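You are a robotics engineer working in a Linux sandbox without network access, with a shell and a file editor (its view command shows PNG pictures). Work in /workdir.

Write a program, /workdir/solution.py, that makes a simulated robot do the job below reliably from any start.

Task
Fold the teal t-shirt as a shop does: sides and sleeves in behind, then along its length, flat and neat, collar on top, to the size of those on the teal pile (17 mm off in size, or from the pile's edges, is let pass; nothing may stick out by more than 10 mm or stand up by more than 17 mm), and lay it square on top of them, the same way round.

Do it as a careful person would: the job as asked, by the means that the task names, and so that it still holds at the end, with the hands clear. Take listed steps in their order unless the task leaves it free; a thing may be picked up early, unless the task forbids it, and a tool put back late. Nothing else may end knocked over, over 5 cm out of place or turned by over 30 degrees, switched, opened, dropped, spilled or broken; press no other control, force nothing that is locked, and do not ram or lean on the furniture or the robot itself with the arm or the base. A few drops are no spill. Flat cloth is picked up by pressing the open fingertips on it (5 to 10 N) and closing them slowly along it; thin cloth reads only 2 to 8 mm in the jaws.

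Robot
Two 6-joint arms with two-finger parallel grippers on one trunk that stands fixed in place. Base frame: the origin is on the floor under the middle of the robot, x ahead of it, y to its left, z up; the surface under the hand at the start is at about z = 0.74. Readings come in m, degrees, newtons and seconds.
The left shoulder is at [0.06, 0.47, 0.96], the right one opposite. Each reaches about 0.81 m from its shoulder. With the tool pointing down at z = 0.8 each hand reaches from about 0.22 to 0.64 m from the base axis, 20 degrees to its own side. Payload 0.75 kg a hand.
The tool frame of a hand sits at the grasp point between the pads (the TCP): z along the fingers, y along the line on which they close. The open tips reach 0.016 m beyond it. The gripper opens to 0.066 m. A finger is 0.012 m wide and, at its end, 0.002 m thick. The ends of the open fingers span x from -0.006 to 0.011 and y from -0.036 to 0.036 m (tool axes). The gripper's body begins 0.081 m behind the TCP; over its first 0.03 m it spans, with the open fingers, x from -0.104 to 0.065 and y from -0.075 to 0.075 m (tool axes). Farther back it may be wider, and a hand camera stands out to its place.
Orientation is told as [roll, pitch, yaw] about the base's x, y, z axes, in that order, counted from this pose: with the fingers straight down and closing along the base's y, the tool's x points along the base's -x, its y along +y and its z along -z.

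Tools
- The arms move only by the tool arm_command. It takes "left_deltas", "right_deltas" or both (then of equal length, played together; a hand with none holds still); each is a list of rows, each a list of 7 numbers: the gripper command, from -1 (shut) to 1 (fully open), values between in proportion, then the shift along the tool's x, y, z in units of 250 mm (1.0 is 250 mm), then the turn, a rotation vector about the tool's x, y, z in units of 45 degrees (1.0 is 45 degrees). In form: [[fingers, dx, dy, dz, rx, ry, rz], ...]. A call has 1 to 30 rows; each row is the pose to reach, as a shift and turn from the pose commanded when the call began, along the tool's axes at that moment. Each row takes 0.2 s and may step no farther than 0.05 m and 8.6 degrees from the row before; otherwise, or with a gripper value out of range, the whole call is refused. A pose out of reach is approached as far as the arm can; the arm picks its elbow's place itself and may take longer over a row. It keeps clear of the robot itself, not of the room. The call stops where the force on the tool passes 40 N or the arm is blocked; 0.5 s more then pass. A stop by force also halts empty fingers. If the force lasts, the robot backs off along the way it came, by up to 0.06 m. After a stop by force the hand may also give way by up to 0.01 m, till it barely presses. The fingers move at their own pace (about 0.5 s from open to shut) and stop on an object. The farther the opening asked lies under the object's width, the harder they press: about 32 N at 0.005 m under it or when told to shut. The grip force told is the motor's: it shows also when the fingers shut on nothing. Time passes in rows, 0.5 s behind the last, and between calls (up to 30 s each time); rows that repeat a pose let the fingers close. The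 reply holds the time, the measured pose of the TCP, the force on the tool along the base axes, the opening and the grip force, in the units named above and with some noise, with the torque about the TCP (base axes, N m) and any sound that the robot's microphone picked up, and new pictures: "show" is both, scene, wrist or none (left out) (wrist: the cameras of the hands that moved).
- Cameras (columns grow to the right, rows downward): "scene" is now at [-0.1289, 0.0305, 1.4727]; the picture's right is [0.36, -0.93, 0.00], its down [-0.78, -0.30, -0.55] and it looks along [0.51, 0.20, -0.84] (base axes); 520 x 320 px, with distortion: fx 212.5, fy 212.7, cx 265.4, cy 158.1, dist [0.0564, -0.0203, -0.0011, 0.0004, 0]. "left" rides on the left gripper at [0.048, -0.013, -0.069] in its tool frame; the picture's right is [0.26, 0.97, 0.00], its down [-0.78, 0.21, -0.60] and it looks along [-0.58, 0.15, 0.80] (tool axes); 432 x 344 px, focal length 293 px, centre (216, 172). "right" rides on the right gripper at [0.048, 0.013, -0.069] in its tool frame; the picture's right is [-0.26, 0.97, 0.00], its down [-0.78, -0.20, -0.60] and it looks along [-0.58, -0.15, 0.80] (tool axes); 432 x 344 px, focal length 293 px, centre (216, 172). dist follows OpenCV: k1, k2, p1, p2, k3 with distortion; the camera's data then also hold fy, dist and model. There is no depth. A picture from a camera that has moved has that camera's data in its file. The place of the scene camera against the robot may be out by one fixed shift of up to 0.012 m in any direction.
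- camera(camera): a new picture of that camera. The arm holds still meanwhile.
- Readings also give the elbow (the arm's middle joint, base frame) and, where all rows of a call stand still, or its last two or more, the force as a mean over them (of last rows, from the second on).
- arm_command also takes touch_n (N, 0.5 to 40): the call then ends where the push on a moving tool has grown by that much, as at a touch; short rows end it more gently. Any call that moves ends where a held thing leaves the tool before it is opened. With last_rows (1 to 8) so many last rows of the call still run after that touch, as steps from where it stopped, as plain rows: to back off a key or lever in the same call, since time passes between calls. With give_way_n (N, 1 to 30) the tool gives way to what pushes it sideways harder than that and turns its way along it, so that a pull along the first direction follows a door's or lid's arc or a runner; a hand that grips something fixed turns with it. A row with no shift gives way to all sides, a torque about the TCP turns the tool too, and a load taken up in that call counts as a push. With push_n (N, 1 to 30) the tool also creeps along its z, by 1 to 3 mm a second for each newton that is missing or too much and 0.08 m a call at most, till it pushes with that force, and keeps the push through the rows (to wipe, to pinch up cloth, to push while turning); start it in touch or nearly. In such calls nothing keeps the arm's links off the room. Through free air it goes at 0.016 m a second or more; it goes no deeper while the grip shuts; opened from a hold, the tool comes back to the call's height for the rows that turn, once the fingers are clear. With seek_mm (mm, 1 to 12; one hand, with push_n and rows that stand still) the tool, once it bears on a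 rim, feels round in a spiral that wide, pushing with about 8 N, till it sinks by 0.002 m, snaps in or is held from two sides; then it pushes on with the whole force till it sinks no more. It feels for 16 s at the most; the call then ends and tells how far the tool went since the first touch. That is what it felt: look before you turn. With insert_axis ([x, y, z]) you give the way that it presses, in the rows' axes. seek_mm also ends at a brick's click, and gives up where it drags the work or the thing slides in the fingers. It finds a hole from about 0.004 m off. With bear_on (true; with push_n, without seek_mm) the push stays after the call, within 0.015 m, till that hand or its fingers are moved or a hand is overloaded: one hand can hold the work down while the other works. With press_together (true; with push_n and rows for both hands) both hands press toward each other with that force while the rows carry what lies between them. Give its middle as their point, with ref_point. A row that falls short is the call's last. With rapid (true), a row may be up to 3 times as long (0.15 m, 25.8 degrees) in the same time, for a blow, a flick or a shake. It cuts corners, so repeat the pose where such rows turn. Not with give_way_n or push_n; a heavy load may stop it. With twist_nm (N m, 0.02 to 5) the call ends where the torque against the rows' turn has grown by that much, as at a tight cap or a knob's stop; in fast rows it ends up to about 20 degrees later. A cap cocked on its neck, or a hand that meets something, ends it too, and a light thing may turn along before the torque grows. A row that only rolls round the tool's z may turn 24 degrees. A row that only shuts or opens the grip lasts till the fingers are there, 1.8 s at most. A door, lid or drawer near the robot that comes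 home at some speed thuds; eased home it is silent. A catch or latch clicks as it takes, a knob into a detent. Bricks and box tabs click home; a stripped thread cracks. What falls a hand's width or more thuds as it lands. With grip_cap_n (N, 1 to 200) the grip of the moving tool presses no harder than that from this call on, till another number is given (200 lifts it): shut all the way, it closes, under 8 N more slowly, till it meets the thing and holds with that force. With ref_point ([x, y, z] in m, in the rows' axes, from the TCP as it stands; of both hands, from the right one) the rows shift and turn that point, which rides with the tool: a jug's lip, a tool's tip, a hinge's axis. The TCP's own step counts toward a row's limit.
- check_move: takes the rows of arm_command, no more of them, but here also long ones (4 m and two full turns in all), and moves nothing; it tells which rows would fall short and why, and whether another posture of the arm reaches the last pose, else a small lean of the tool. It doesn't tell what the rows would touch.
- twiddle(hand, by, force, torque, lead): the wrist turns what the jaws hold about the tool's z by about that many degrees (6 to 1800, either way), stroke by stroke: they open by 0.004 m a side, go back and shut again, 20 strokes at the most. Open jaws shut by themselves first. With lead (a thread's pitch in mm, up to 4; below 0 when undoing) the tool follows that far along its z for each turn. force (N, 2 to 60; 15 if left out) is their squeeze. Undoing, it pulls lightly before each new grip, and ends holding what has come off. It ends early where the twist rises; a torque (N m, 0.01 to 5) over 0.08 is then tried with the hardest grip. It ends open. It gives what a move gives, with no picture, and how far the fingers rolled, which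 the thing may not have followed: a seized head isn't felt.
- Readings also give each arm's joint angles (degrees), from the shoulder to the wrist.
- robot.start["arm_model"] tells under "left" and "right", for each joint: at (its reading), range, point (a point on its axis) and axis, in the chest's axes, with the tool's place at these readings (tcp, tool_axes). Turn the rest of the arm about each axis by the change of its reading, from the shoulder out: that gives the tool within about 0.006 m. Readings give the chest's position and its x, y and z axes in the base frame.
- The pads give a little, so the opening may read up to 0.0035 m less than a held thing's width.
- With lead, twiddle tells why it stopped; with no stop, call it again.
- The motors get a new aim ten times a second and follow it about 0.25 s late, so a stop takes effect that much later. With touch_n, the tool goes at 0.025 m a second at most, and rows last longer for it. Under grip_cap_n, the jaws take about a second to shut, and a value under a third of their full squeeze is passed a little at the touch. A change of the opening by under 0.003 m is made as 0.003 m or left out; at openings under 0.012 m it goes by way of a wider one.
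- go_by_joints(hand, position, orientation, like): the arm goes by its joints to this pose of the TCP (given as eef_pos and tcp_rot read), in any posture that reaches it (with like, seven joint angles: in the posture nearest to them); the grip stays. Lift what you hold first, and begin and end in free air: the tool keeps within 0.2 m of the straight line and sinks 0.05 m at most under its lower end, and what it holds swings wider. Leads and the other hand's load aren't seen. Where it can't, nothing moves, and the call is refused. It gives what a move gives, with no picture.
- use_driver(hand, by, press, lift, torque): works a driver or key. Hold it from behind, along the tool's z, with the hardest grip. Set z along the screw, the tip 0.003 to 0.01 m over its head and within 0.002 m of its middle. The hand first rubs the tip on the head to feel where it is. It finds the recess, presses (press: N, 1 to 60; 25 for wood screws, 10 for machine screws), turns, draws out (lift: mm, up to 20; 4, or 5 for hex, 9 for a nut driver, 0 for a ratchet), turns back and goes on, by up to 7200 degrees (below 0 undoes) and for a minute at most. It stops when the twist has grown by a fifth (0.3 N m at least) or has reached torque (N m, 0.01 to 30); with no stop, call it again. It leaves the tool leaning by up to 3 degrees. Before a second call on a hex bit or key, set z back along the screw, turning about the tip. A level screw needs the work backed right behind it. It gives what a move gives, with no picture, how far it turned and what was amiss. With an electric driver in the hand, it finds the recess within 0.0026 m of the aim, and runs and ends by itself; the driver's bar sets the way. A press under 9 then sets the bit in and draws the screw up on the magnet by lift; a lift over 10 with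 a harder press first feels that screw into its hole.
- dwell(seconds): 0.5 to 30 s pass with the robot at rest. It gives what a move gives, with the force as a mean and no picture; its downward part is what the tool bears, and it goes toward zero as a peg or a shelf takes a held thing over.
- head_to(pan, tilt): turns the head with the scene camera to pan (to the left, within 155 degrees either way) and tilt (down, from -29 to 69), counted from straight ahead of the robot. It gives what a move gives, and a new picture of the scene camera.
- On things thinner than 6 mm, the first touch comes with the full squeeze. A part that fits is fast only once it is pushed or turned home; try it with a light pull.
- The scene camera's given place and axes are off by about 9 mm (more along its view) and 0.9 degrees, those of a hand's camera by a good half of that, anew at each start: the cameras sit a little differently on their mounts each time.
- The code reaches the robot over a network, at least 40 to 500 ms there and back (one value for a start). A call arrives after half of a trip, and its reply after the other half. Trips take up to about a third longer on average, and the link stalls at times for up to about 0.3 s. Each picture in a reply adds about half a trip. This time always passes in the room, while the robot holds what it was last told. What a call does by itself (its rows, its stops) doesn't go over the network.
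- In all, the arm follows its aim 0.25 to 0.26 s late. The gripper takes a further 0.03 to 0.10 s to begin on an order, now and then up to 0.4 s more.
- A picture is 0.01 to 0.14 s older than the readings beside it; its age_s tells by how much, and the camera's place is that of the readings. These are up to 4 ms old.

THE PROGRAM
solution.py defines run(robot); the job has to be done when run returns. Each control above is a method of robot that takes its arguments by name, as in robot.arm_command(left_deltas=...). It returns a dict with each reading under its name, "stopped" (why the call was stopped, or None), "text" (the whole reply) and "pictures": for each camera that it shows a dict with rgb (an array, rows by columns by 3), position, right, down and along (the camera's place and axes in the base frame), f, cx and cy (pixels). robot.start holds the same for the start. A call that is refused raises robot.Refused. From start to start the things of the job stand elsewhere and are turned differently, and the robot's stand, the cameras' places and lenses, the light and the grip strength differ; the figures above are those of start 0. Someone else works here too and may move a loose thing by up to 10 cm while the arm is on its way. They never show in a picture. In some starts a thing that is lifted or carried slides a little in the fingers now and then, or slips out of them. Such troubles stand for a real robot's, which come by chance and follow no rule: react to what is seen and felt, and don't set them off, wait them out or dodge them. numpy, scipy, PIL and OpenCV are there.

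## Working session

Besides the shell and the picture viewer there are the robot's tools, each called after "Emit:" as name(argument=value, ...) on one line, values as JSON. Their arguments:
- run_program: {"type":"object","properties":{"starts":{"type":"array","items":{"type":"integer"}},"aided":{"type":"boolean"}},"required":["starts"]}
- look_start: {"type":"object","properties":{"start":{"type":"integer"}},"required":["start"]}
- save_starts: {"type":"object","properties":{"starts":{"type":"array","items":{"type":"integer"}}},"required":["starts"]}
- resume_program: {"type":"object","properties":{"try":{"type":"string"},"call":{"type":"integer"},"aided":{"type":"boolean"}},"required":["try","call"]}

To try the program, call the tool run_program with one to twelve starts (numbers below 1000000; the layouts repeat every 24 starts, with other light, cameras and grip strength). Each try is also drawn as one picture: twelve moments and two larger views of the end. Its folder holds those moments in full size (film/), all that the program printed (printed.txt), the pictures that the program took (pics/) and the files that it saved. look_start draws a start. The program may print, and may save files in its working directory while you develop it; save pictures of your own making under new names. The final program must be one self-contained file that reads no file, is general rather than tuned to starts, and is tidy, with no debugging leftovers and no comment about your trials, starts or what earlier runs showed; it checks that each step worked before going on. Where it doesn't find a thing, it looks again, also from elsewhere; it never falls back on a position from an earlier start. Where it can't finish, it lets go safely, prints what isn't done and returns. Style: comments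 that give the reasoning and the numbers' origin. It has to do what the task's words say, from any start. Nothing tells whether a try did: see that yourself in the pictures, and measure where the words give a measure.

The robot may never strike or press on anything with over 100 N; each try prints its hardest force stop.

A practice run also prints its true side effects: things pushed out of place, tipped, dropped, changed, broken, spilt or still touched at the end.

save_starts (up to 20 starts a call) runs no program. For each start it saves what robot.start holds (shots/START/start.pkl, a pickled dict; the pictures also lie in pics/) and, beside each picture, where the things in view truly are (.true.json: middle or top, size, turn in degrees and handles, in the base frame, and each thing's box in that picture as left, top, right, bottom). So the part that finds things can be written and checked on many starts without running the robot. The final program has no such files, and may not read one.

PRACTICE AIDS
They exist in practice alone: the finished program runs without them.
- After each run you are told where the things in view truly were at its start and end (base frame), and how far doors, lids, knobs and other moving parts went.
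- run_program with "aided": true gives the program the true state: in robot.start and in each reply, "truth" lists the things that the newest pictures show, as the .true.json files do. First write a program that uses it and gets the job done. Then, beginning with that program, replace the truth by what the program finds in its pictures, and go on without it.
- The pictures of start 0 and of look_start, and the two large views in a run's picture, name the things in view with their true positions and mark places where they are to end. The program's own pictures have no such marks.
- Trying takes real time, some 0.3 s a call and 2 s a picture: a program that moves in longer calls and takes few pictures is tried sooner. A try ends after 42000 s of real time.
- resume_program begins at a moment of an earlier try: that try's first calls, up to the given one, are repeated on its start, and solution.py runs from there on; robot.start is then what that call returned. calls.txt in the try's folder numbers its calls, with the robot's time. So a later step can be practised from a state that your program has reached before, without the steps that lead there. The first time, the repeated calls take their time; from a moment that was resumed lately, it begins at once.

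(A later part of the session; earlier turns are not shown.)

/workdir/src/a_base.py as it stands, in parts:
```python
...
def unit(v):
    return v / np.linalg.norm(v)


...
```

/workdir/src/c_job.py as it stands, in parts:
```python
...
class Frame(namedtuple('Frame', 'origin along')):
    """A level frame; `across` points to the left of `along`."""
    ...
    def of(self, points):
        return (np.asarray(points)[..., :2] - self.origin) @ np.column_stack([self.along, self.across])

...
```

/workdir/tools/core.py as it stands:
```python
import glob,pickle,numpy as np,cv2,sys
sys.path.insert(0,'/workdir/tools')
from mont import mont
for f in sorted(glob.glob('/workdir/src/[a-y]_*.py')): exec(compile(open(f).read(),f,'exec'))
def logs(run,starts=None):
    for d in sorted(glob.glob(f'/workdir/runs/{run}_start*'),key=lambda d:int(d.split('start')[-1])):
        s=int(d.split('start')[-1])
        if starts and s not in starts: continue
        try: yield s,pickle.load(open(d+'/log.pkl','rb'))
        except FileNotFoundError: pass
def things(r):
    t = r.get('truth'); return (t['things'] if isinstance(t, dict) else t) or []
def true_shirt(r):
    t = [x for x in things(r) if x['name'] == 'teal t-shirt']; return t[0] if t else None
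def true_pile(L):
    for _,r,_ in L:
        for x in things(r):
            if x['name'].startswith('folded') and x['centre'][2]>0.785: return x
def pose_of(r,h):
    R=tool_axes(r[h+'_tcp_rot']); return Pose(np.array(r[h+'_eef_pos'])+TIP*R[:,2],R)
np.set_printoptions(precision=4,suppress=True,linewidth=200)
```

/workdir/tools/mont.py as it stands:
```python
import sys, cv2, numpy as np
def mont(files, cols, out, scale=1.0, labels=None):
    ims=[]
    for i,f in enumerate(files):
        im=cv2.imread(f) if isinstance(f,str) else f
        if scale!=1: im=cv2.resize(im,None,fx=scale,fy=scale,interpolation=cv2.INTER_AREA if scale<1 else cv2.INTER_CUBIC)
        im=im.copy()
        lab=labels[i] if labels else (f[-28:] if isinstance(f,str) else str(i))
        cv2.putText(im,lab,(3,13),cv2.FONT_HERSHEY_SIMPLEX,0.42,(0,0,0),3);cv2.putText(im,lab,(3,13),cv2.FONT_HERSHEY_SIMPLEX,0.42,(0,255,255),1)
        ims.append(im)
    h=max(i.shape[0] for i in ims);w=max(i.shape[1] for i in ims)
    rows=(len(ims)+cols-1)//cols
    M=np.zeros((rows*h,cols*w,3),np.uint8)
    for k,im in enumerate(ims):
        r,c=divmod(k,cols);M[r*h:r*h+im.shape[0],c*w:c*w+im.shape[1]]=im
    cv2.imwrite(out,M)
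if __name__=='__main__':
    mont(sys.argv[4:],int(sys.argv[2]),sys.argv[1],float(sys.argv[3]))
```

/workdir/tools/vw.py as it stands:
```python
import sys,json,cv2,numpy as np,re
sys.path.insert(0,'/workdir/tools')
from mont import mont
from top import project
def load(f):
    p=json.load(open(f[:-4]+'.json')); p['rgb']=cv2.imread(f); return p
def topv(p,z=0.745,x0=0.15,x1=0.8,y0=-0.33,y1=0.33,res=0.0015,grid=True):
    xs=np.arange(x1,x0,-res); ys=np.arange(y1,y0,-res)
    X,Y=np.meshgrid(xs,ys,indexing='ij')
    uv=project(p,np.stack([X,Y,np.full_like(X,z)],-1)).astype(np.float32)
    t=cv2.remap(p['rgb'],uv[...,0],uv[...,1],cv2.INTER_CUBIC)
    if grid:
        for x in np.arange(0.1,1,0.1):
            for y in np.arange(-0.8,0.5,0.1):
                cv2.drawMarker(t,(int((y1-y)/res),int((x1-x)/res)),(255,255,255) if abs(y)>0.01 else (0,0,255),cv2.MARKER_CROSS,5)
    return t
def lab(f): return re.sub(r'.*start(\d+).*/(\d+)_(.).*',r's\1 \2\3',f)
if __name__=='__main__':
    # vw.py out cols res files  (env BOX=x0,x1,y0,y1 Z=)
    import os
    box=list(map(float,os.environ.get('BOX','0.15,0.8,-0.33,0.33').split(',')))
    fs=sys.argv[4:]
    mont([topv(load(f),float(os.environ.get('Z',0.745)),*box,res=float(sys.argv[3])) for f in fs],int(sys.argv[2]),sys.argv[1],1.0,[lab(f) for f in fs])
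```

View /tmp/a.png

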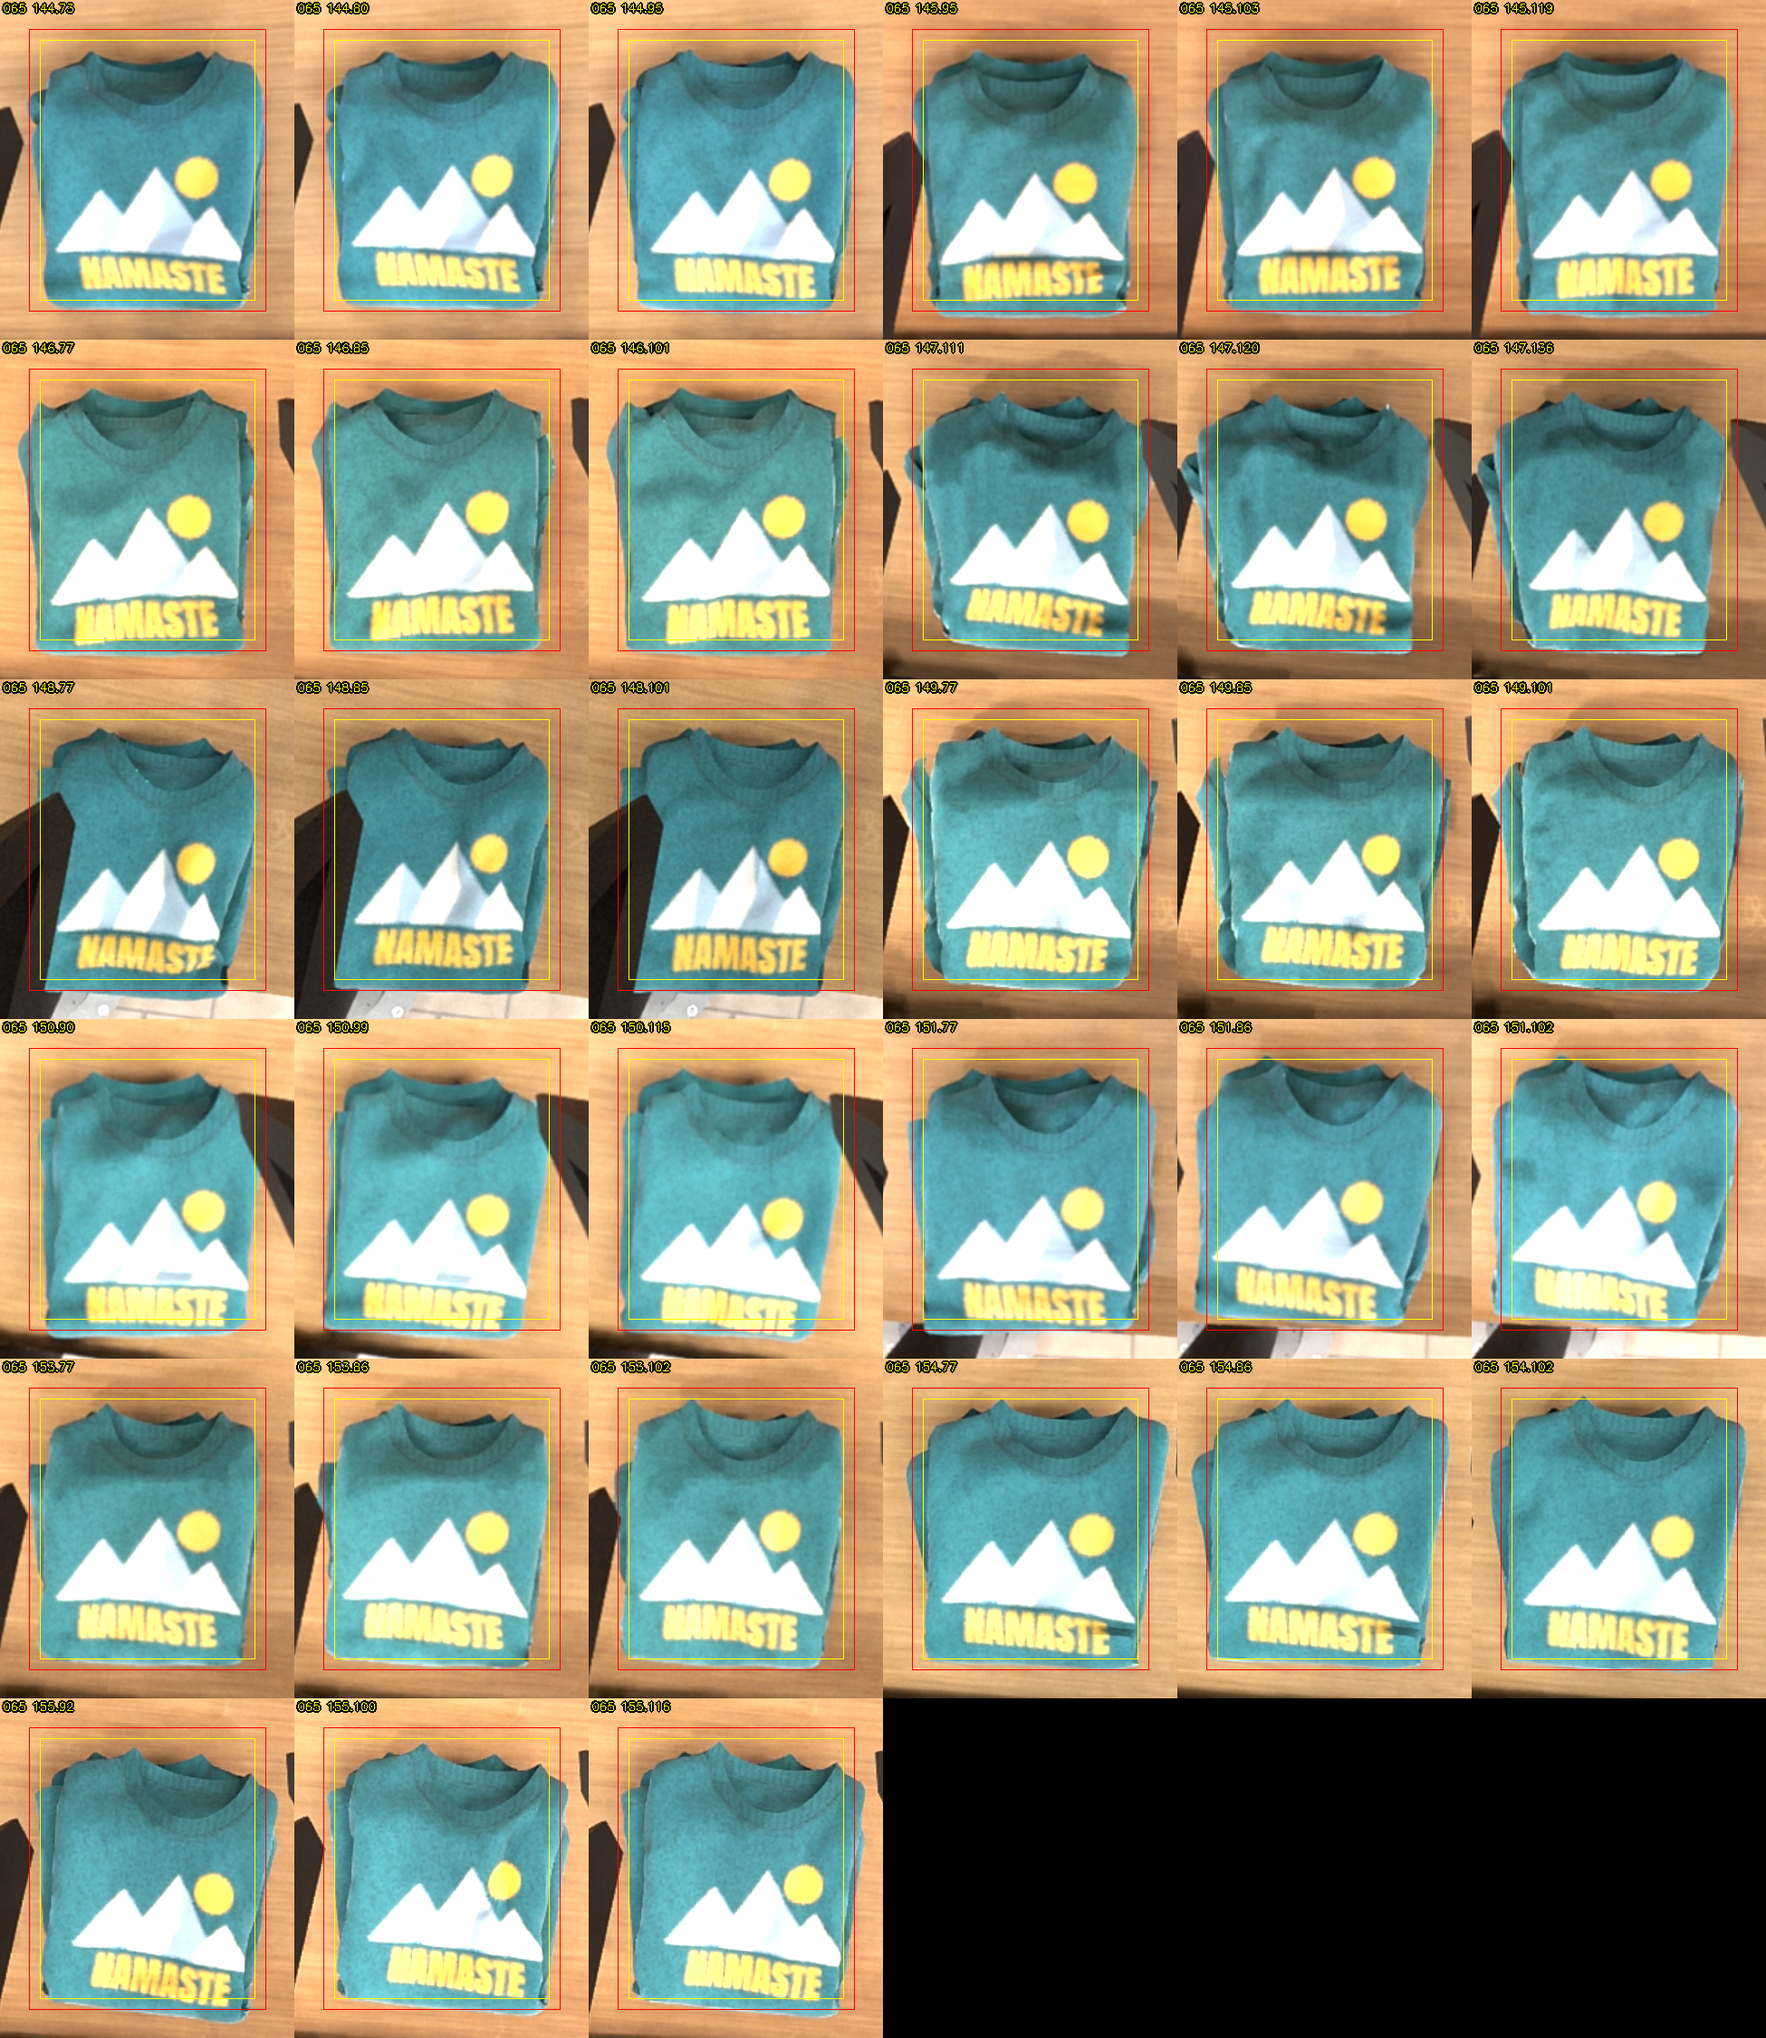

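```bash
cd /workdir && cat > tools/v1.py <<'E'
exec(open('tools/core.py').read())
import re
# own corners in the frame of the shirt (origin neck, along toward the hem side), per step
for run in sys.argv[1].split(','):
  for s,L in logs(run):
    def lastT(p):
        k=[i for i,(t,r,_) in enumerate(L) if re.search(p,t) and true_shirt(r)]
        return true_shirt(L[k[-1]][1]) if k else None
    g=[(r['left_finger_gap'],r['right_finger_gap']) for t,r,_ in L if re.search(r'fold_length\.carry',t)]
    print(s,'hem gaps',g[0] if g else None)
    for name,p,sg in (('strip','fold_far_side',1),('length','fold_length',1),('stage',r'job\.stage',1),('laid','turn_onto_pile',-1),('end','.',-1)):
        T=lastT(p)
        if not T: continue
        c=np.array(T['corners'])[:,:2]; n=np.array(T['neck'][:2]); far=c[np.argsort(-np.linalg.norm(c-n,axis=1))[:2]]
        m=far.mean(0); f=Frame(n,unit(m-n)); o=np.array(T['own_corners']); z0=0.802 if sg<0 else 0.74
        print('   ',f'{name:7s}',*[f"{nm} {np.round(1000*np.r_[f.of(p)*[1,sg],p[2]-z0]).astype(int)}" for nm,p in zip(('fhem','nhem','ncuff','fcuff'),o)],'top',round(1000*(T['top_z']-z0)))
E
python3 tools/v1.py 065
```

```text
144 hem gaps (0.0032, 0.0036)
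    strip   fhem [419  32  10] nhem [412 -17  16] ncuff [102  65   5] fcuff [ 93 -53  26] top 30
    length  fhem [-7 64  2] nhem [-7 -4  2] ncuff [102  63   5] fcuff [ 84 -52  17] top 39
    stage   fhem [-11  67   2] nhem [-7 -5  2] ncuff [100  62   5] fcuff [ 85 -52  16] top 39
    laid    fhem [21 97 11] nhem [ 21 -83  13] ncuff [37 54 28] fcuff [ 75 -42  13] top 41
    end     fhem [24 97 13] nhem [ 25 -84  11] ncuff [44 55 21] fcuff [ 80 -42   8] top 35
145 hem gaps (0.002, 0.0036)
    strip   fhem [419  20  11] nhem [410 -21  17] ncuff [89 60 14] fcuff [114 -66  22] top 32
    length  fhem [-18  36   2] nhem [15 -9  4] ncuff [84 62 12] fcuff [102 -64  12] top 42
    stage   fhem [-19  40   2] nhem [17 -9  4] ncuff [85 64 12] fcuff [103 -64  12] top 40
    laid    fhem [ 1 78  7] nhem [ 44 -42  21] ncuff [48 48 18] fcuff [ 96 -57  21] top 39
    end     fhem [ 5 82 10] nhem [ 43 -41  13] ncuff [52 49 13] fcuff [ 99 -57  17] top 40
146 hem gaps (0.0031, 0.0035)
    strip   fhem [415  29  27] nhem [402 -16  17] ncuff [104  48   4] fcuff [118 -61  14] top 28
    length  fhem [-27  36  12] nhem [-10 -34   3] ncuff [102  51   4] fcuff [114 -58  12] top 44
    stage   fhem [-31  37   6] nhem [-10 -34   2] ncuff [100  49   4] fcuff [114 -59  12] top 36
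    laid    fhem [-15  81  10] nhem [ 26 -56  13] ncuff [83 50 29] fcuff [ 96 -56   9] top 36
    end     fhem [-12  83   8] nhem [ 24 -52  11] ncuff [82 49 23] fcuff [ 95 -53  10] top 31
147 hem gaps (0.0031, 0.0036)
    strip   fhem [419  20  20] nhem [399 -16  17] ncuff [91 40  5] fcuff [ 94 -75  31] top 37
    length  fhem [-14  29   2] nhem [  2 -28   5] ncuff [91 40  5] fcuff [ 93 -73  19] top 42
    stage   fhem [-17  28   2] nhem [  1 -29   5] ncuff [90 37  5] fcuff [ 92 -73  17] top 40
    laid    fhem [ 48 128 -17] nhem [ 42 -25  13] ncuff [85 45 22] fcuff [43 -4 10] top 44
    end     fhem [ 56 126 -25] nhem [ 39 -26  12] ncuff [91 41 18] fcuff [42 -7  8] top 36
148 hem gaps (0.0024, 0.0034)
    strip   fhem [419  47  17] nhem [408  -9  15] ncuff [82 76 19] fcuff [106 -50  25] top 33
    length  fhem [19 64 26] nhem [ 21 -19  14] ncuff [84 76 13] fcuff [ 99 -54  15] top 49
    stage   fhem [14 67 24] nhem [ 20 -20  13] ncuff [81 76 10] fcuff [ 98 -55  13] top 50
    laid    fhem [33 86 13] nhem [ 36 -47  13] ncuff [66 72 27] fcuff [ 94 -43  12] top 40
    end     fhem [28 97  6] nhem [ 29 -45   7] ncuff [65 77 16] fcuff [ 91 -41  10] top 33
149 hem gaps (0.0034, 0.0036)
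    strip   fhem [422  35  19] nhem [413 -15  12] ncuff [92 64  5] fcuff [102 -61  25] top 32
    length  fhem [-9 48  6] nhem [ -5 -21   6] ncuff [90 68  4] fcuff [ 94 -61  18] top 41
    stage   fhem [-16  51   5] nhem [ -6 -20   5] ncuff [88 68  5] fcuff [ 95 -61  17] top 39
    laid    fhem [ 23 124 -13] nhem [ 16 -54   9] ncuff [68 59 27] fcuff [ 57 -40  13] top 38
    end     fhem [ 44 119 -29] nhem [ 18 -55   5] ncuff [69 60 22] fcuff [ 60 -38  11] top 33
150 hem gaps (0.0036, 0.0036)
    strip   fhem [415  21  15] nhem [415  -9  14] ncuff [98 66 11] fcuff [105 -44  23] top 27
    length  fhem [-13  42   4] nhem [-17  -4   2] ncuff [97 65 11] fcuff [ 92 -53  16] top 37
    stage   fhem [-14  43   3] nhem [-16  -4   2] ncuff [95 64  9] fcuff [ 91 -52  15] top 34
    laid    fhem [15 57  6] nhem [  8 -59   5] ncuff [65 67 23] fcuff [ 77 -51  11] top 38
    end     fhem [18 57  5] nhem [ 11 -59   3] ncuff [69 67 21] fcuff [ 84 -51   9] top 33
151 hem gaps (0.0022, 0.0034)
    strip   fhem [415  20  21] nhem [417 -16  15] ncuff [91 82 14] fcuff [ 92 -42  26] top 27
    length  fhem [ 1 50  6] nhem [5 1 4] ncuff [92 82 10] fcuff [ 78 -42  15] top 48
    stage   fhem [-2 54  5] nhem [5 0 4] ncuff [90 84  7] fcuff [ 78 -42  15] top 41
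    laid    fhem [23 67 12] nhem [  6 -65  19] ncuff [42 53 29] fcuff [ 64 -20  14] top 37
    end     fhem [25 70  8] nhem [  9 -66  19] ncuff [45 53 21] fcuff [ 68 -20   6] top 35
152 hem gaps (0.0044, 0.0037)
    strip   fhem [411  36  12] nhem [406 -22  18] ncuff [85 85 10] fcuff [ 97 -23  20] top 29
    length  fhem [ 4 76  3] nhem [  1 -22   4] ncuff [85 84  6] fcuff [ 95 -27  15] top 40
    stage   fhem [-1 79  2] nhem [  1 -22   4] ncuff [82 83  5] fcuff [ 93 -28  16] top 37
    end     fhem [ -1 -79 -60] nhem [  1  22 -58] ncuff [ 82 -83 -57] fcuff [ 93  28 -46] top -25
153 hem gaps (0.0032, 0.0032)
    strip   fhem [405  20  17] nhem [411 -17  12] ncuff [89 85 10] fcuff [ 95 -46  23] top 28
    length  fhem [ 5 57 11] nhem [-10 -20   2] ncuff [90 84  7] fcuff [ 91 -49  14] top 39
    stage   fhem [ 2 57  7] nhem [-10 -20   3] ncuff [87 82  6] fcuff [ 90 -49  12] top 38
    laid    fhem [43 77  5] nhem [ 38 -50  22] ncuff [58 54 27] fcuff [ 81 -38  23] top 38
    end     fhem [44 73  3] nhem [ 40 -53  15] ncuff [61 53 19] fcuff [ 82 -39  16] top 33
154 hem gaps (0.0027, 0.0037)
    strip   fhem [413  18  11] nhem [419 -21  16] ncuff [104  70   5] fcuff [ 78 -23  14] top 27
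    length  fhem [ 1 49  6] nhem [-9  2  2] ncuff [107  65   5] fcuff [ 77 -26  11] top 36
    stage   fhem [-1 51  6] nhem [-10   2   2] ncuff [107  66   5] fcuff [ 78 -25  11] top 34
    laid    fhem [34 76  7] nhem [  3 -80   0] ncuff [65 63 26] fcuff [ 82 -21  14] top 34
    end     fhem [31 80  7] nhem [  3 -76  -6] ncuff [67 65 13] fcuff [ 84 -21  10] top 31
155 hem gaps (0.0029, 0.0031)
    strip   fhem [424  30  24] nhem [412 -18  14] ncuff [95 79 18] fcuff [ 95 -38  14] top 27
    length  fhem [ 5 68  5] nhem [ -3 -10   4] ncuff [94 82 13] fcuff [ 87 -35  12] top 50
    stage   fhem [-8 65  3] nhem [ -3 -11   4] ncuff [84 83 12] fcuff [ 84 -39  14] top 44
    laid    fhem [ 34 100   8] nhem [  0 -67  -1] ncuff [71 68 13] fcuff [ 85 -16   5] top 37
    end     fhem [ 36 105   7] nhem [  5 -69  -2] ncuff [74 69 11] fcuff [ 90 -15   5] top 34
```

```bash
cd /workdir && ls -lt exp | head -70 | awk '{print $5,$8,$9}' | tr '\n' ';'; echo; grep -n "    def " src_old44/c_job.py src_old62/c_job.py | awk -F'def ' '{print $2}' | cut -d'(' -f1 | tr '\n' ' '; echo; grep -h -A1 "def .*\(tow\|onto\|flip\|fold_length\|one_hand\|lay_on\)" exp/*.py src_old*/c_job.py | grep -v '^--' | sort | uniq | cut -c1-220 | head -70
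```

```text
  ;1843 02:30 p3.py;1117 02:25 q1.py;831 00:40 p2.py;545 00:09 p1.py;1810 23:42 n5.py;410 23:33 n3.py;1869 23:29 n4.py;548 22:53 n2.py;3155 22:11 k3.py;5047 22:00 n1.py;2496 21:30 k2.py;870 21:28 m1.py;5 21:12 params.txt;1107 20:46 k1.py;821 20:07 g2.py;1151 18:44 h4.py;1265 18:27 h3.py;760 17:39 h2.py;1736 17:15 h1.py;759 14:57 g1.py;1532 14:18 f4.py;1148 13:05 f3.py;4604 12:16 f2.py;1483 11:34 f1.py;937 11:33 c2.py;524 11:21 c1.py;729 10:36 t3.py;2718 10:22 t2.py;2678 10:06 t1.py;5186 09:25 e9.py;3103 09:25 lib2.py;4902 08:27 e8.py;2493 08:27 lib1.py;5580 08:02 e7.py;4993 06:44 e6.py;10032 06:44 lib0.py;1318 06:33 e5.py;1258 06:30 e4.py;2102 06:19 e3.py;626 06:17 e2.py;817 06:12 e1.py;
across at of turn_to toward __init__ view look_down stand_back shirt calibrate folded find_pile grip_axes corner_close_up pinch above carry let_go spread apart lay_crosswise hanging fold_near_side sides press raised body_frame smooth pressed near_fold_frame fold_far_side sides rectangle fold_length collar slide make_room package stage fetch_pile tow_onto_pile crease_ends holding at shove station return_pile across at of turn_to toward __init__ view look_down stand_back shirt calibrate folded find_pile grip_axes corner_close_up pinch above carry against_trail let_go spread apart lay_crosswise hanging fold_near_side sides press raised body_frame smooth pressed near_fold_frame fold_far_side sides rectangle fold_length hem slide make_room packet stage fetch_pile turn_onto_pile holding at shove station return_pile 
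        """Lays the collar end over, a little beyond the hem."""
        """Lays the hem half over the sleeves, so that they stay in when the shirt is turned over."""
        """Takes the folded shirt by both ends of its crease and tows it onto the pile."""
        """Takes the folded shirt by both ends of its crease, lets it hang and lays it face up on the pile."""
        """Takes the folded shirt by both shoulders, hem and all, and lays it face up on the pile."""
        return Frame(self.origin + (other.origin - self.origin) * share,
    a=math.radians(yaw if toward is None else toward)
    arms, pile = self.arms, self.pile if height else BENCH
    arms=self.arms
    def fold_length(self):
    def tow_onto_pile(self):
    def toward(self, other, share):
    def turn_onto_pile(self):
    def turn_onto_pile(self, base=PILE_HEIGHT):
    frame, length, width = self.rectangle(direction(-90), 0.17)
    frame, length, width = self.rectangle(direction(P['psi']), 0.17)
def flip(self):
def fold_length(self):
def ori(yaw=0,tilt=0,toward=None):
def turn_onto_pile(self,height=PILE_HEIGHT):
```

```bash
cd /workdir && python3 tools/pics.py /tmp/b.png 4 0.9 065 's:turn_onto_pile.carry:0,l:turn_onto_pile.carry:0,s:fold_length.carry:0,r:fold_length.carry:1' 144,147,149,150
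```

```text
(no output)
```

View /tmp/b.png

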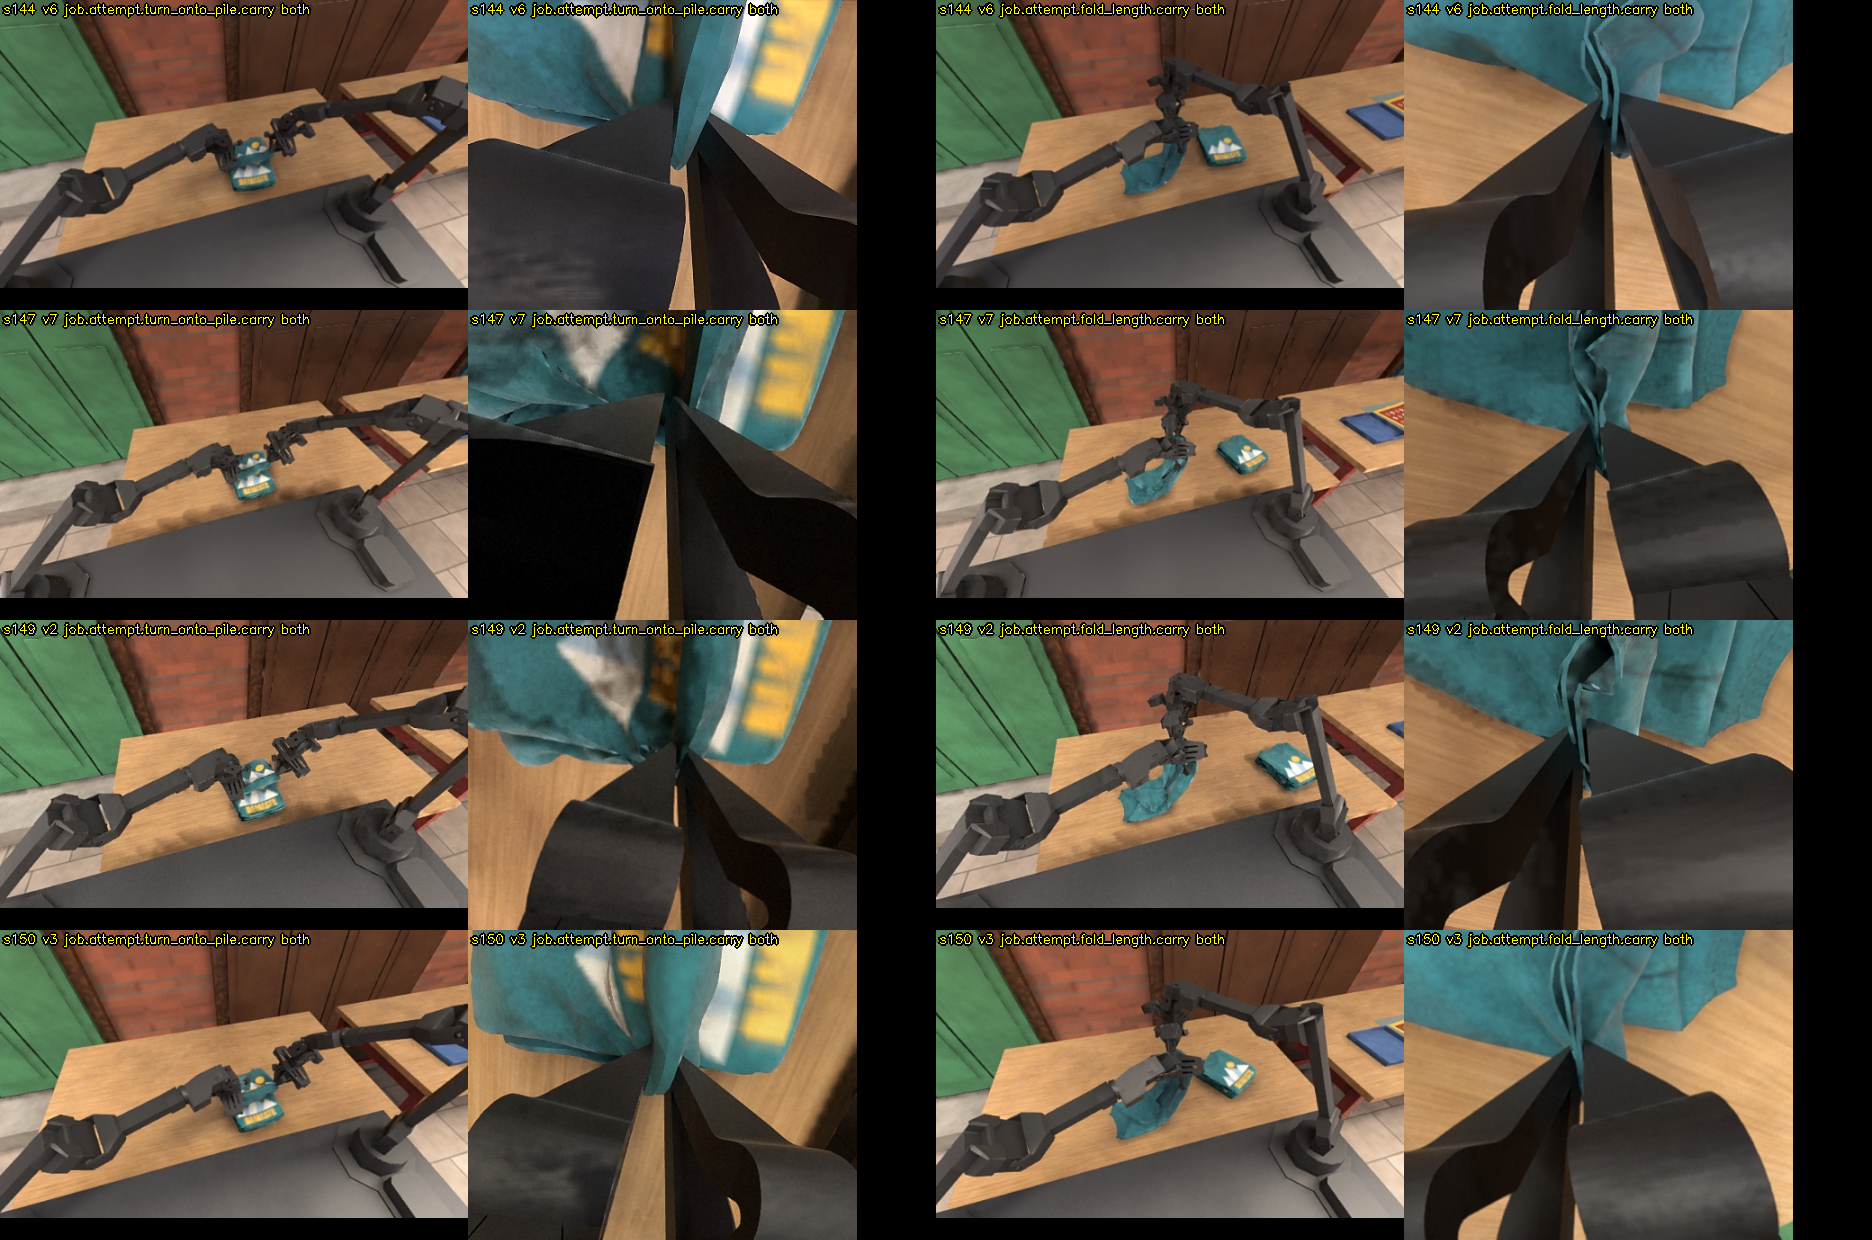

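```bash
cd /workdir && grep -l "by both shoulders" exp/*.py src_old*/*.py; f=$(grep -l "by both shoulders" exp/*.py | head -1); cat $f | cut -c1-260; ls runs | sed 's/_start.*//' | uniq -c | tr '\n' ' '; for r in 05{0..9} 06{0..4}; do d=$(ls -d runs/${r}_start* | head -1); echo "$r $(ls $d | tr '\n' ' ') $(head -1 $d/log.txt | cut -c1-150)"; done
```

```text
src_old62/c_job.py
      1 002       1 003       6 004       8 005       4 006      12 007      12 008      12 009      12 010      12 011       1 012       1 013       1 014       1 015       1 016       1 017       1 018       1 019       1 020      10 021       1 022      12 023      12 024       1 025       1 026       1 027      12 028       1 029       1 030       1 031       1 032       6 033       1 034       1 035       1 036       1 037       1 038       1 039       1 040       1 041       1 042      12 043      12 044       1 045       1 046       1 047       1 048       1 049       1 050       1 051       1 052       1 053       1 054       1 055       1 056       1 057       1 058       1 059       1 060       1 061       1 062       1 063      12 064      12 065 050 calls.txt film film.png log.pkl log.txt pics printed.txt solution.py state.pkl  [1] job.stand_back both t=104.1 real=1  
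051 calls.txt film film.png log.pkl log.txt pics printed.txt solution.py state.pkl  variant 4 {'psi': -80, 'lat': 0.02, 'bite': 0.006, 'opening': 0.04, 'taut': 0.004, 'back': 0.09, 'high': 0.215, 'beyond': 0.03, 'lean': 8, 'diag': 0, 
052 calls.txt film film.png log.pkl log.txt pics printed.txt solution.py state.pkl  variant 7 {'psi': -80, 'lat': 0.02, 'bite': 0.006, 'opening': 0.04, 'taut': 0.004, 'back': 0.09, 'high': 0.215, 'beyond': 0.03, 'lean': 8, 'diag': 0, 
053 calls.txt film film.png log.pkl log.txt pics printed.txt solution.py state.pkl  variant 7 {'psi': -80, 'lat': 0.018, 'bite': 0.008, 'opening': 0.04, 'taut': 0.003, 'back': 0.085, 'high': 0.225, 'short': 0.028, 'lean': 16, 'sweep':
054 calls.txt film film.png log.pkl log.txt pics printed.txt solution.py state.pkl  variant 7 {'psi': -80, 'lat': 0.014, 'bite': 0.01, 'opening': 0.04, 'taut': 0.003, 'back': 0.085, 'high': 0.225, 'short': 0.028, 'lean': 16, 'sweep': 
055 calls.txt film film.png log.pkl log.txt pics printed.txt solution.py state.pkl  variant 7 {'psi': -80, 'lat': 0.022, 'bite': 0.014, 'opening': 0.04, 'taut': 0.004, 'back': 0.085, 'high': 0.225, 'beyond': 0.0, 'lean': 22, 'sweep': 
056 calls.txt film film.png log.pkl log.txt pics printed.txt solution.py state.pkl  variant 4 {'psi': -80, 'lat': 0.022, 'bite': 0.014, 'opening': 0.04, 'taut': 0.004, 'back': 0.085, 'high': 0.225, 'beyond': 0.0, 'lean': 22, 'sweep': 
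057 calls.txt film film.png log.pkl log.txt pics printed.txt solution.py state.pkl  variant 7 {'span': 0.315, 'span2': 0.315, 'cuff': 0.006, 'pull': 0.025, 'fold': 0.0895, 'hemfold': 0.072, 'flean': 16, 'fcuff': 0.006, 'fhigh': 0.022,
058 calls.txt film film.png log.pkl log.txt pics printed.txt solution.py state.pkl  variant 7 {'span': 0.315, 'span2': 0.315, 'cuff': 0.006, 'pull': 0.025, 'fold': 0.0895, 'hemfold': 0.072, 'flean': 16, 'fcuff': 0.006, 'fhigh': 0.022,
059 calls.txt film film.png log.pkl log.txt pics printed.txt solution.py state.pkl  variant 7 {'span': 0.315, 'span2': 0.315, 'cuff': 0.006, 'pull': 0.025, 'fold': 0.0895, 'hemfold': 0.072, 'flean': 16, 'fcuff': 0.006, 'fhigh': 0.022,
060 calls.txt film film.png log.pkl log.txt pics printed.txt solution.py state.pkl  variant 7 {'inner': 0.06, 'clat': 0.028, 'copen': 0.056, 'stack': 0.015, 'depth': 0.008, 'cap': 32}
061 calls.txt film film.png log.pkl log.txt pics printed.txt solution.py state.pkl  variant 7 {'span': 0.315, 'span2': 0.315, 'cuff': 0.006, 'pull': 0.025, 'fold': 0.0895, 'hemfold': 0.072, 'flean': 16, 'fcuff': 0.006, 'fhigh': 0.022,
062 calls.txt film film.png log.pkl log.txt pics printed.txt solution.py state.pkl  variant 7 {'bite': 0.008, 'lat': 0.02, 'opening': 0.045, 'roll': 4, 'lean': 20, 'out': 0.6, 'step': 0.045, 'end': 0.035}
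063 calls.txt film film.png log.pkl log.txt pics printed.txt solution.py state.pkl  variant 7 {'span': 0.315, 'span2': 0.315, 'cuff': 0.006, 'pull': 0.025, 'fold': 0.0875, 'hemfold': 0.07, 'flean': 16, 'fcuff': 0.006, 'fhigh': 0.022, 
064 calls.txt film film.png log.pkl log.txt pics printed.txt solution.py state.pkl  variant 0 {'span': 0.285, 'span2': 0.305, 'pull': 0.025, 'fold': 0.08, 'hemfold': 0.073, 'fsweep': 0.03, 'bite': 0.01, 'lat': 0.014, 'lpitch': 26, 'ba
```

```bash
cd /workdir && grep -n -A48 "by both shoulders" src_old62/c_job.py | cut -c1-220; for r in 058 059 060 061 062 063; do d=$(ls -d runs/${r}_start* | head -1); echo "== $d"; sed -n '/^P=/,$p' $d/solution.py | cut -c1-240 | head -40 | tail -n +2 | grep -v "^ *$" | head -30; grep -E "TELL|TROUBLE" $d/log.txt | cut -c1-200; done
```

```text
456:        """Takes the folded shirt by both shoulders, hem and all, and lays it face up on the pile."""
457-        arms, pile = self.arms, self.pile if base else BENCH
458-        shirt, length, _ = self.packet(BENCH.along)
459-
460-        def holding(frame, half, height, lean=0):
461-            return {h: reaching(h, over(frame.at(0, half * SIDE[h]), height),
462-                                leaned(pitched(heading(frame.along) + 90 * SIDE[h], -16), frame.along, lean)) for h in HANDS}
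463-        goal = Frame(pile.at(PILE_LENGTH / 2, 0), pile.along)
464-        corners = {h: Corner(shirt.at(-length / 2, 0.09 * SIDE[h]), unit(SIDE[h] * shirt.across - shirt.along),
465-                             P['cbite'] * shirt.along - P['clat'] * SIDE[h] * shirt.across, -shirt.along, heading(shirt.along) + 90 * SIDE[h],
466-                             pitch=-14, roll=math.degrees(math.asin(P['stack'] / P['copen'])), opening=P['copen'], height=0.008, shape='rounded', stack=P['stack']) for h in HANDS}
467-        end = Frame(shirt.at(-0.09, 0), shirt.along)
468-        self.pinch(corners, hover=0.075, via=[holding(end, 0.12, 0.22), holding(end, 0.075, 0.14)])
469-        left, right = (arms.tip(hand)[:2] for hand in HANDS)
470-        start, half = Frame((left + right) / 2, -left_of(unit(left - right))), np.linalg.norm(left - right) / 2
471-
472-        def at(along, height, lean=0):
473-            return holding(Frame(goal.at(along, 0), goal.along), half + 0.003, base + height, lean)
474-        self.carry(holding(start, half, 0.08), at(0.0, 0.16), step=0.04, show='both')
475-        self.carry(at(-0.12, 0.21), at(-0.25, 0.215), at(-0.19, 0.16, 5), at(-0.115, 0.09, 12), show='both')
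476-        self.carry(self.against_trail(at(-P['cend'], 0.028, P['clean'])), step=0.025, show='both')
477-        self.let_go(P['csweep'] * goal.along, P['csweep'] * goal.along)
478-        if base:
479-            top = self.folded(PILE_HEIGHT + 0.018, pile.origin)
480-            self.laid = Frame(top.of(pile.origin), direction(top.turn_to(pile)))
481-
482-    def shove(self, hand, goal):
483-        """Pushes the pile's lowest shirt toward goal with both open fingertips; False if no side can be reached.
484-
485-        Pressing on top would slide the folded shirt off; pushed from below, it rides along.
486-        """
487-        pile = self.pile
488-        way = goal.origin - pile.origin
489-        side = max((-90, 0, 90), key=lambda side: way @ direction(heading(pile.toward(goal, 0.5).along) + side))
490-        depth, breadth = (PILE_WIDTH / 2, PILE_LENGTH / 2) if side else (PILE_LENGTH / 2, PILE_WIDTH / 2)
491-        ahead = way @ direction(heading(pile.toward(goal, 0.5).along) + side)
492-        if ahead < 0.008:
493-            return False
494-        # It follows the fingers up to 25 degrees askew and round a bend of 0.13 m radius.
495-        stroke = min(ahead, 0.25)
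496-        turn = np.clip(pile.turn_to(goal) * stroke / ahead, *np.degrees([-stroke / 0.13, stroke / 0.13]))
497-        push = Frame(pile.origin, direction(heading(pile.along) + side + turn / 2))
498-        skew = np.clip(push.of(goal.origin)[1] / ahead, -0.47, 0.47)
499-        end = Frame(push.at(stroke, skew * stroke), direction(heading(pile.along) + turn))
500-        # The line of the push has to pass the middle by the bend's curvature times (0.1 m) squared.
501-        offset = np.clip(-depth * skew - 0.01 * math.radians(turn) / stroke, 0.045 - breadth, breadth - 0.045)
502-
503-        def station(share, clear=0.0, height=0.012):
504-            frame = pile.toward(end, share)
== runs/058_start7
def job(robot):
    j,s,t=resumed(robot,'044'); say('variant',s,P)
    j.stand_back()
    j.smooth(); j.fold_far_side()
    j.fold_length(); j.look_down(np.array([0.35,-0.04]),0.02); j.stand_back()
    j.stage(); j.turn_onto_pile(0); j.look_down(BENCH.origin,0.02); j.stand_back()
== runs/059_start7
def job(robot):
    j,s,t=resumed(robot,'058'); say('variant',s,P)
    j.stand_back()
    j.turn_onto_pile(0); j.look_down(BENCH.origin,0.02)
== runs/060_start7
def scoop(self):
    arms=self.arms
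    shirt,length,_=self.packet(BENCH.along)
    def holding(frame, half, height, lean=0):
        return {h: reaching(h, over(frame.at(0, half * SIDE[h]), height),
                            leaned(pitched(heading(frame.along) + 90 * SIDE[h], -16), frame.along, lean)) for h in HANDS}
    corners={h:Corner(shirt.at(-length/2,0.09*SIDE[h]),unit(SIDE[h]*shirt.across-shirt.along),None,None,0,height=0.008,shape='rounded') for h in HANDS}
    end=Frame(shirt.at(-0.09,0),shirt.along)
    arms.move(holding(end,0.12,0.22),holding(end,0.075,0.14),holding(end,0.07,0.082,-15),show='wrist')
    inner={h:self.corner_close_up(h,corners[h])+P['inner']*shirt.along-P['clat']*SIDE[h]*shirt.across for h in HANDS}
    off={h:np.zeros(3) for h in HANDS}
    def pose(gap,height):
        roll=min(math.asin(min(1,P['stack']/max(gap,1e-3))),math.radians(P['cap'])); g=max(gap,0.018)
        return {h:Pose(over(inner[h]-shirt.along*gap*math.cos(roll)/2,height+g*math.sin(roll)/2)+off[h],
                       leaned(pitched(heading(shirt.along)+90*SIDE[h],-16),-shirt.along,math.degrees(roll)),gap) for h in HANDS}
    for z in (0.03,0.012):
        off={h:-0.9*(arms.tip(h)-arms.aim[h].tip) for h in HANDS}
        arms.move(pose(P['copen'],z))
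    st=pose(P['copen'],0.012); off={h:-0.9*(arms.tip(h)-arms.aim[h].tip) for h in HANDS}
    for g in (P['copen'],0.046,0.036,0.026,0.016,0.0):
        arms.move(pose(g,0.002-P['depth']),pose(g,0.002-P['depth']),show='wrist')
    left, right = (arms.tip(hand)[:2] for hand in HANDS)
    start, half = Frame((left + right) / 2, -left_of(unit(left - right))), np.linalg.norm(left - right) / 2
    self.carry(holding(start,half,0.07),show='both')
def job(robot):
    j,s,t=resumed(robot,'058'); say('variant',s,P)
    scoop(j)
== runs/061_start7
def job(robot):
    j,s,t=resumed(robot,'058'); say('variant',s,P)
    j.stand_back()
    j.turn_onto_pile(0); j.look_down(BENCH.origin,0.02)
== runs/062_start7
def flip(self):
    arms=self.arms
    shirt,length,_=self.packet(BENCH.along)
    def holding(frame, half, height, lean=0):
        return {h: reaching(h, over(frame.at(0, half * SIDE[h]), height),
                            leaned(pitched(heading(frame.along) + (90 - lean / 2) * SIDE[h], -14), -frame.along, lean)) for h in HANDS}
    corners={h:Corner(shirt.at(length/2-0.008,0.09*SIDE[h]),unit(SIDE[h]*shirt.across+shirt.along),-P['bite']*shirt.along-P['lat']*SIDE[h]*shirt.across,
                      shirt.along,heading(shirt.along)+90*SIDE[h],pitch=-14,roll=P['roll'],opening=P['opening'],height=0.015,shape='rounded') for h in HANDS}
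    end=Frame(shirt.at(0.1,0),shirt.along)
    self.pinch(corners,hover=0.075,via=[holding(end,0.12,0.22),holding(end,0.075,0.14)])
    left, right = (arms.tip(hand)[:2] for hand in HANDS)
    start, half = Frame((left + right) / 2, -left_of(unit(left - right))), np.linalg.norm(left - right) / 2
    def at(x,height,lean=0): return holding(Frame(np.array([x,0.0]),direction(0)),half+0.002,height,lean)
    o=P['out']
    self.carry(holding(start,half,0.08),at(start.origin[0]+0.01,0.27),at(o,0.27),step=P['step'],show='both')
    self.carry(at(o-0.02,0.21,5),at(o-0.08,0.15,10),at(o-0.18,0.08,15),step=P['step'],show='both')
    self.carry(self.against_trail(at(o-0.24,0.024,P['lean'])),step=0.025,show='both')
    self.let_go(np.array([-0.02,0]),np.array([-0.02,0]))
def job(robot):
    j,s,t=resumed(robot,'058'); say('variant',s,P)
    f=j.packet(BENCH.along)[0]
    j.slide([Frame(f.at(-0.03,0),f.along),Frame(np.array([0.335,0]),direction(0))],0.03,4,part=0.006)
    j.look_down(np.array([0.365,0]),0.02); j.stand_back()
    flip(j); j.look_down(np.array([0.45,0]),0.02)
== runs/063_start7
def job(robot):
    j,s,t=resumed(robot,'044'); say('variant',s,P); j.home=j.pile
    j.stand_back()
    j.smooth(); j.fold_far_side()
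    j.fold_length(); j.stage(); j.look_down(STAGE.origin,0.02); j.stand_back()
    j.fetch_pile(); slabs(j,'fetched'); j.turn_onto_pile(); slabs(j,'laid'); scan(j,j.pile.origin,0.08)
TELL hang [0.39, -0.192, 0.792] -95.0 [[81, -66, 72], [141, -85, 56], [181, 43, 56], [127, 102, 221]] 1.056
TELL mid [0.39, -0.192, 0.792] -95.0 [[-28, -84, 57], [132, -87, -36], [131, 100, -38], [-41, 99, 52]] 0.892
TELL down [0.39, -0.192, 0.792] -95.0 [[-82, -87, 19], [106, -102, -5], [114, 96, -6], [-83, 93, 20]] 0.845
TELL laid [0.39, -0.192, 0.792] -95.0 [[-93, -86, 16], [107, -102, -6], [114, 95, -9], [-97, 92, 13]] 0.839
```

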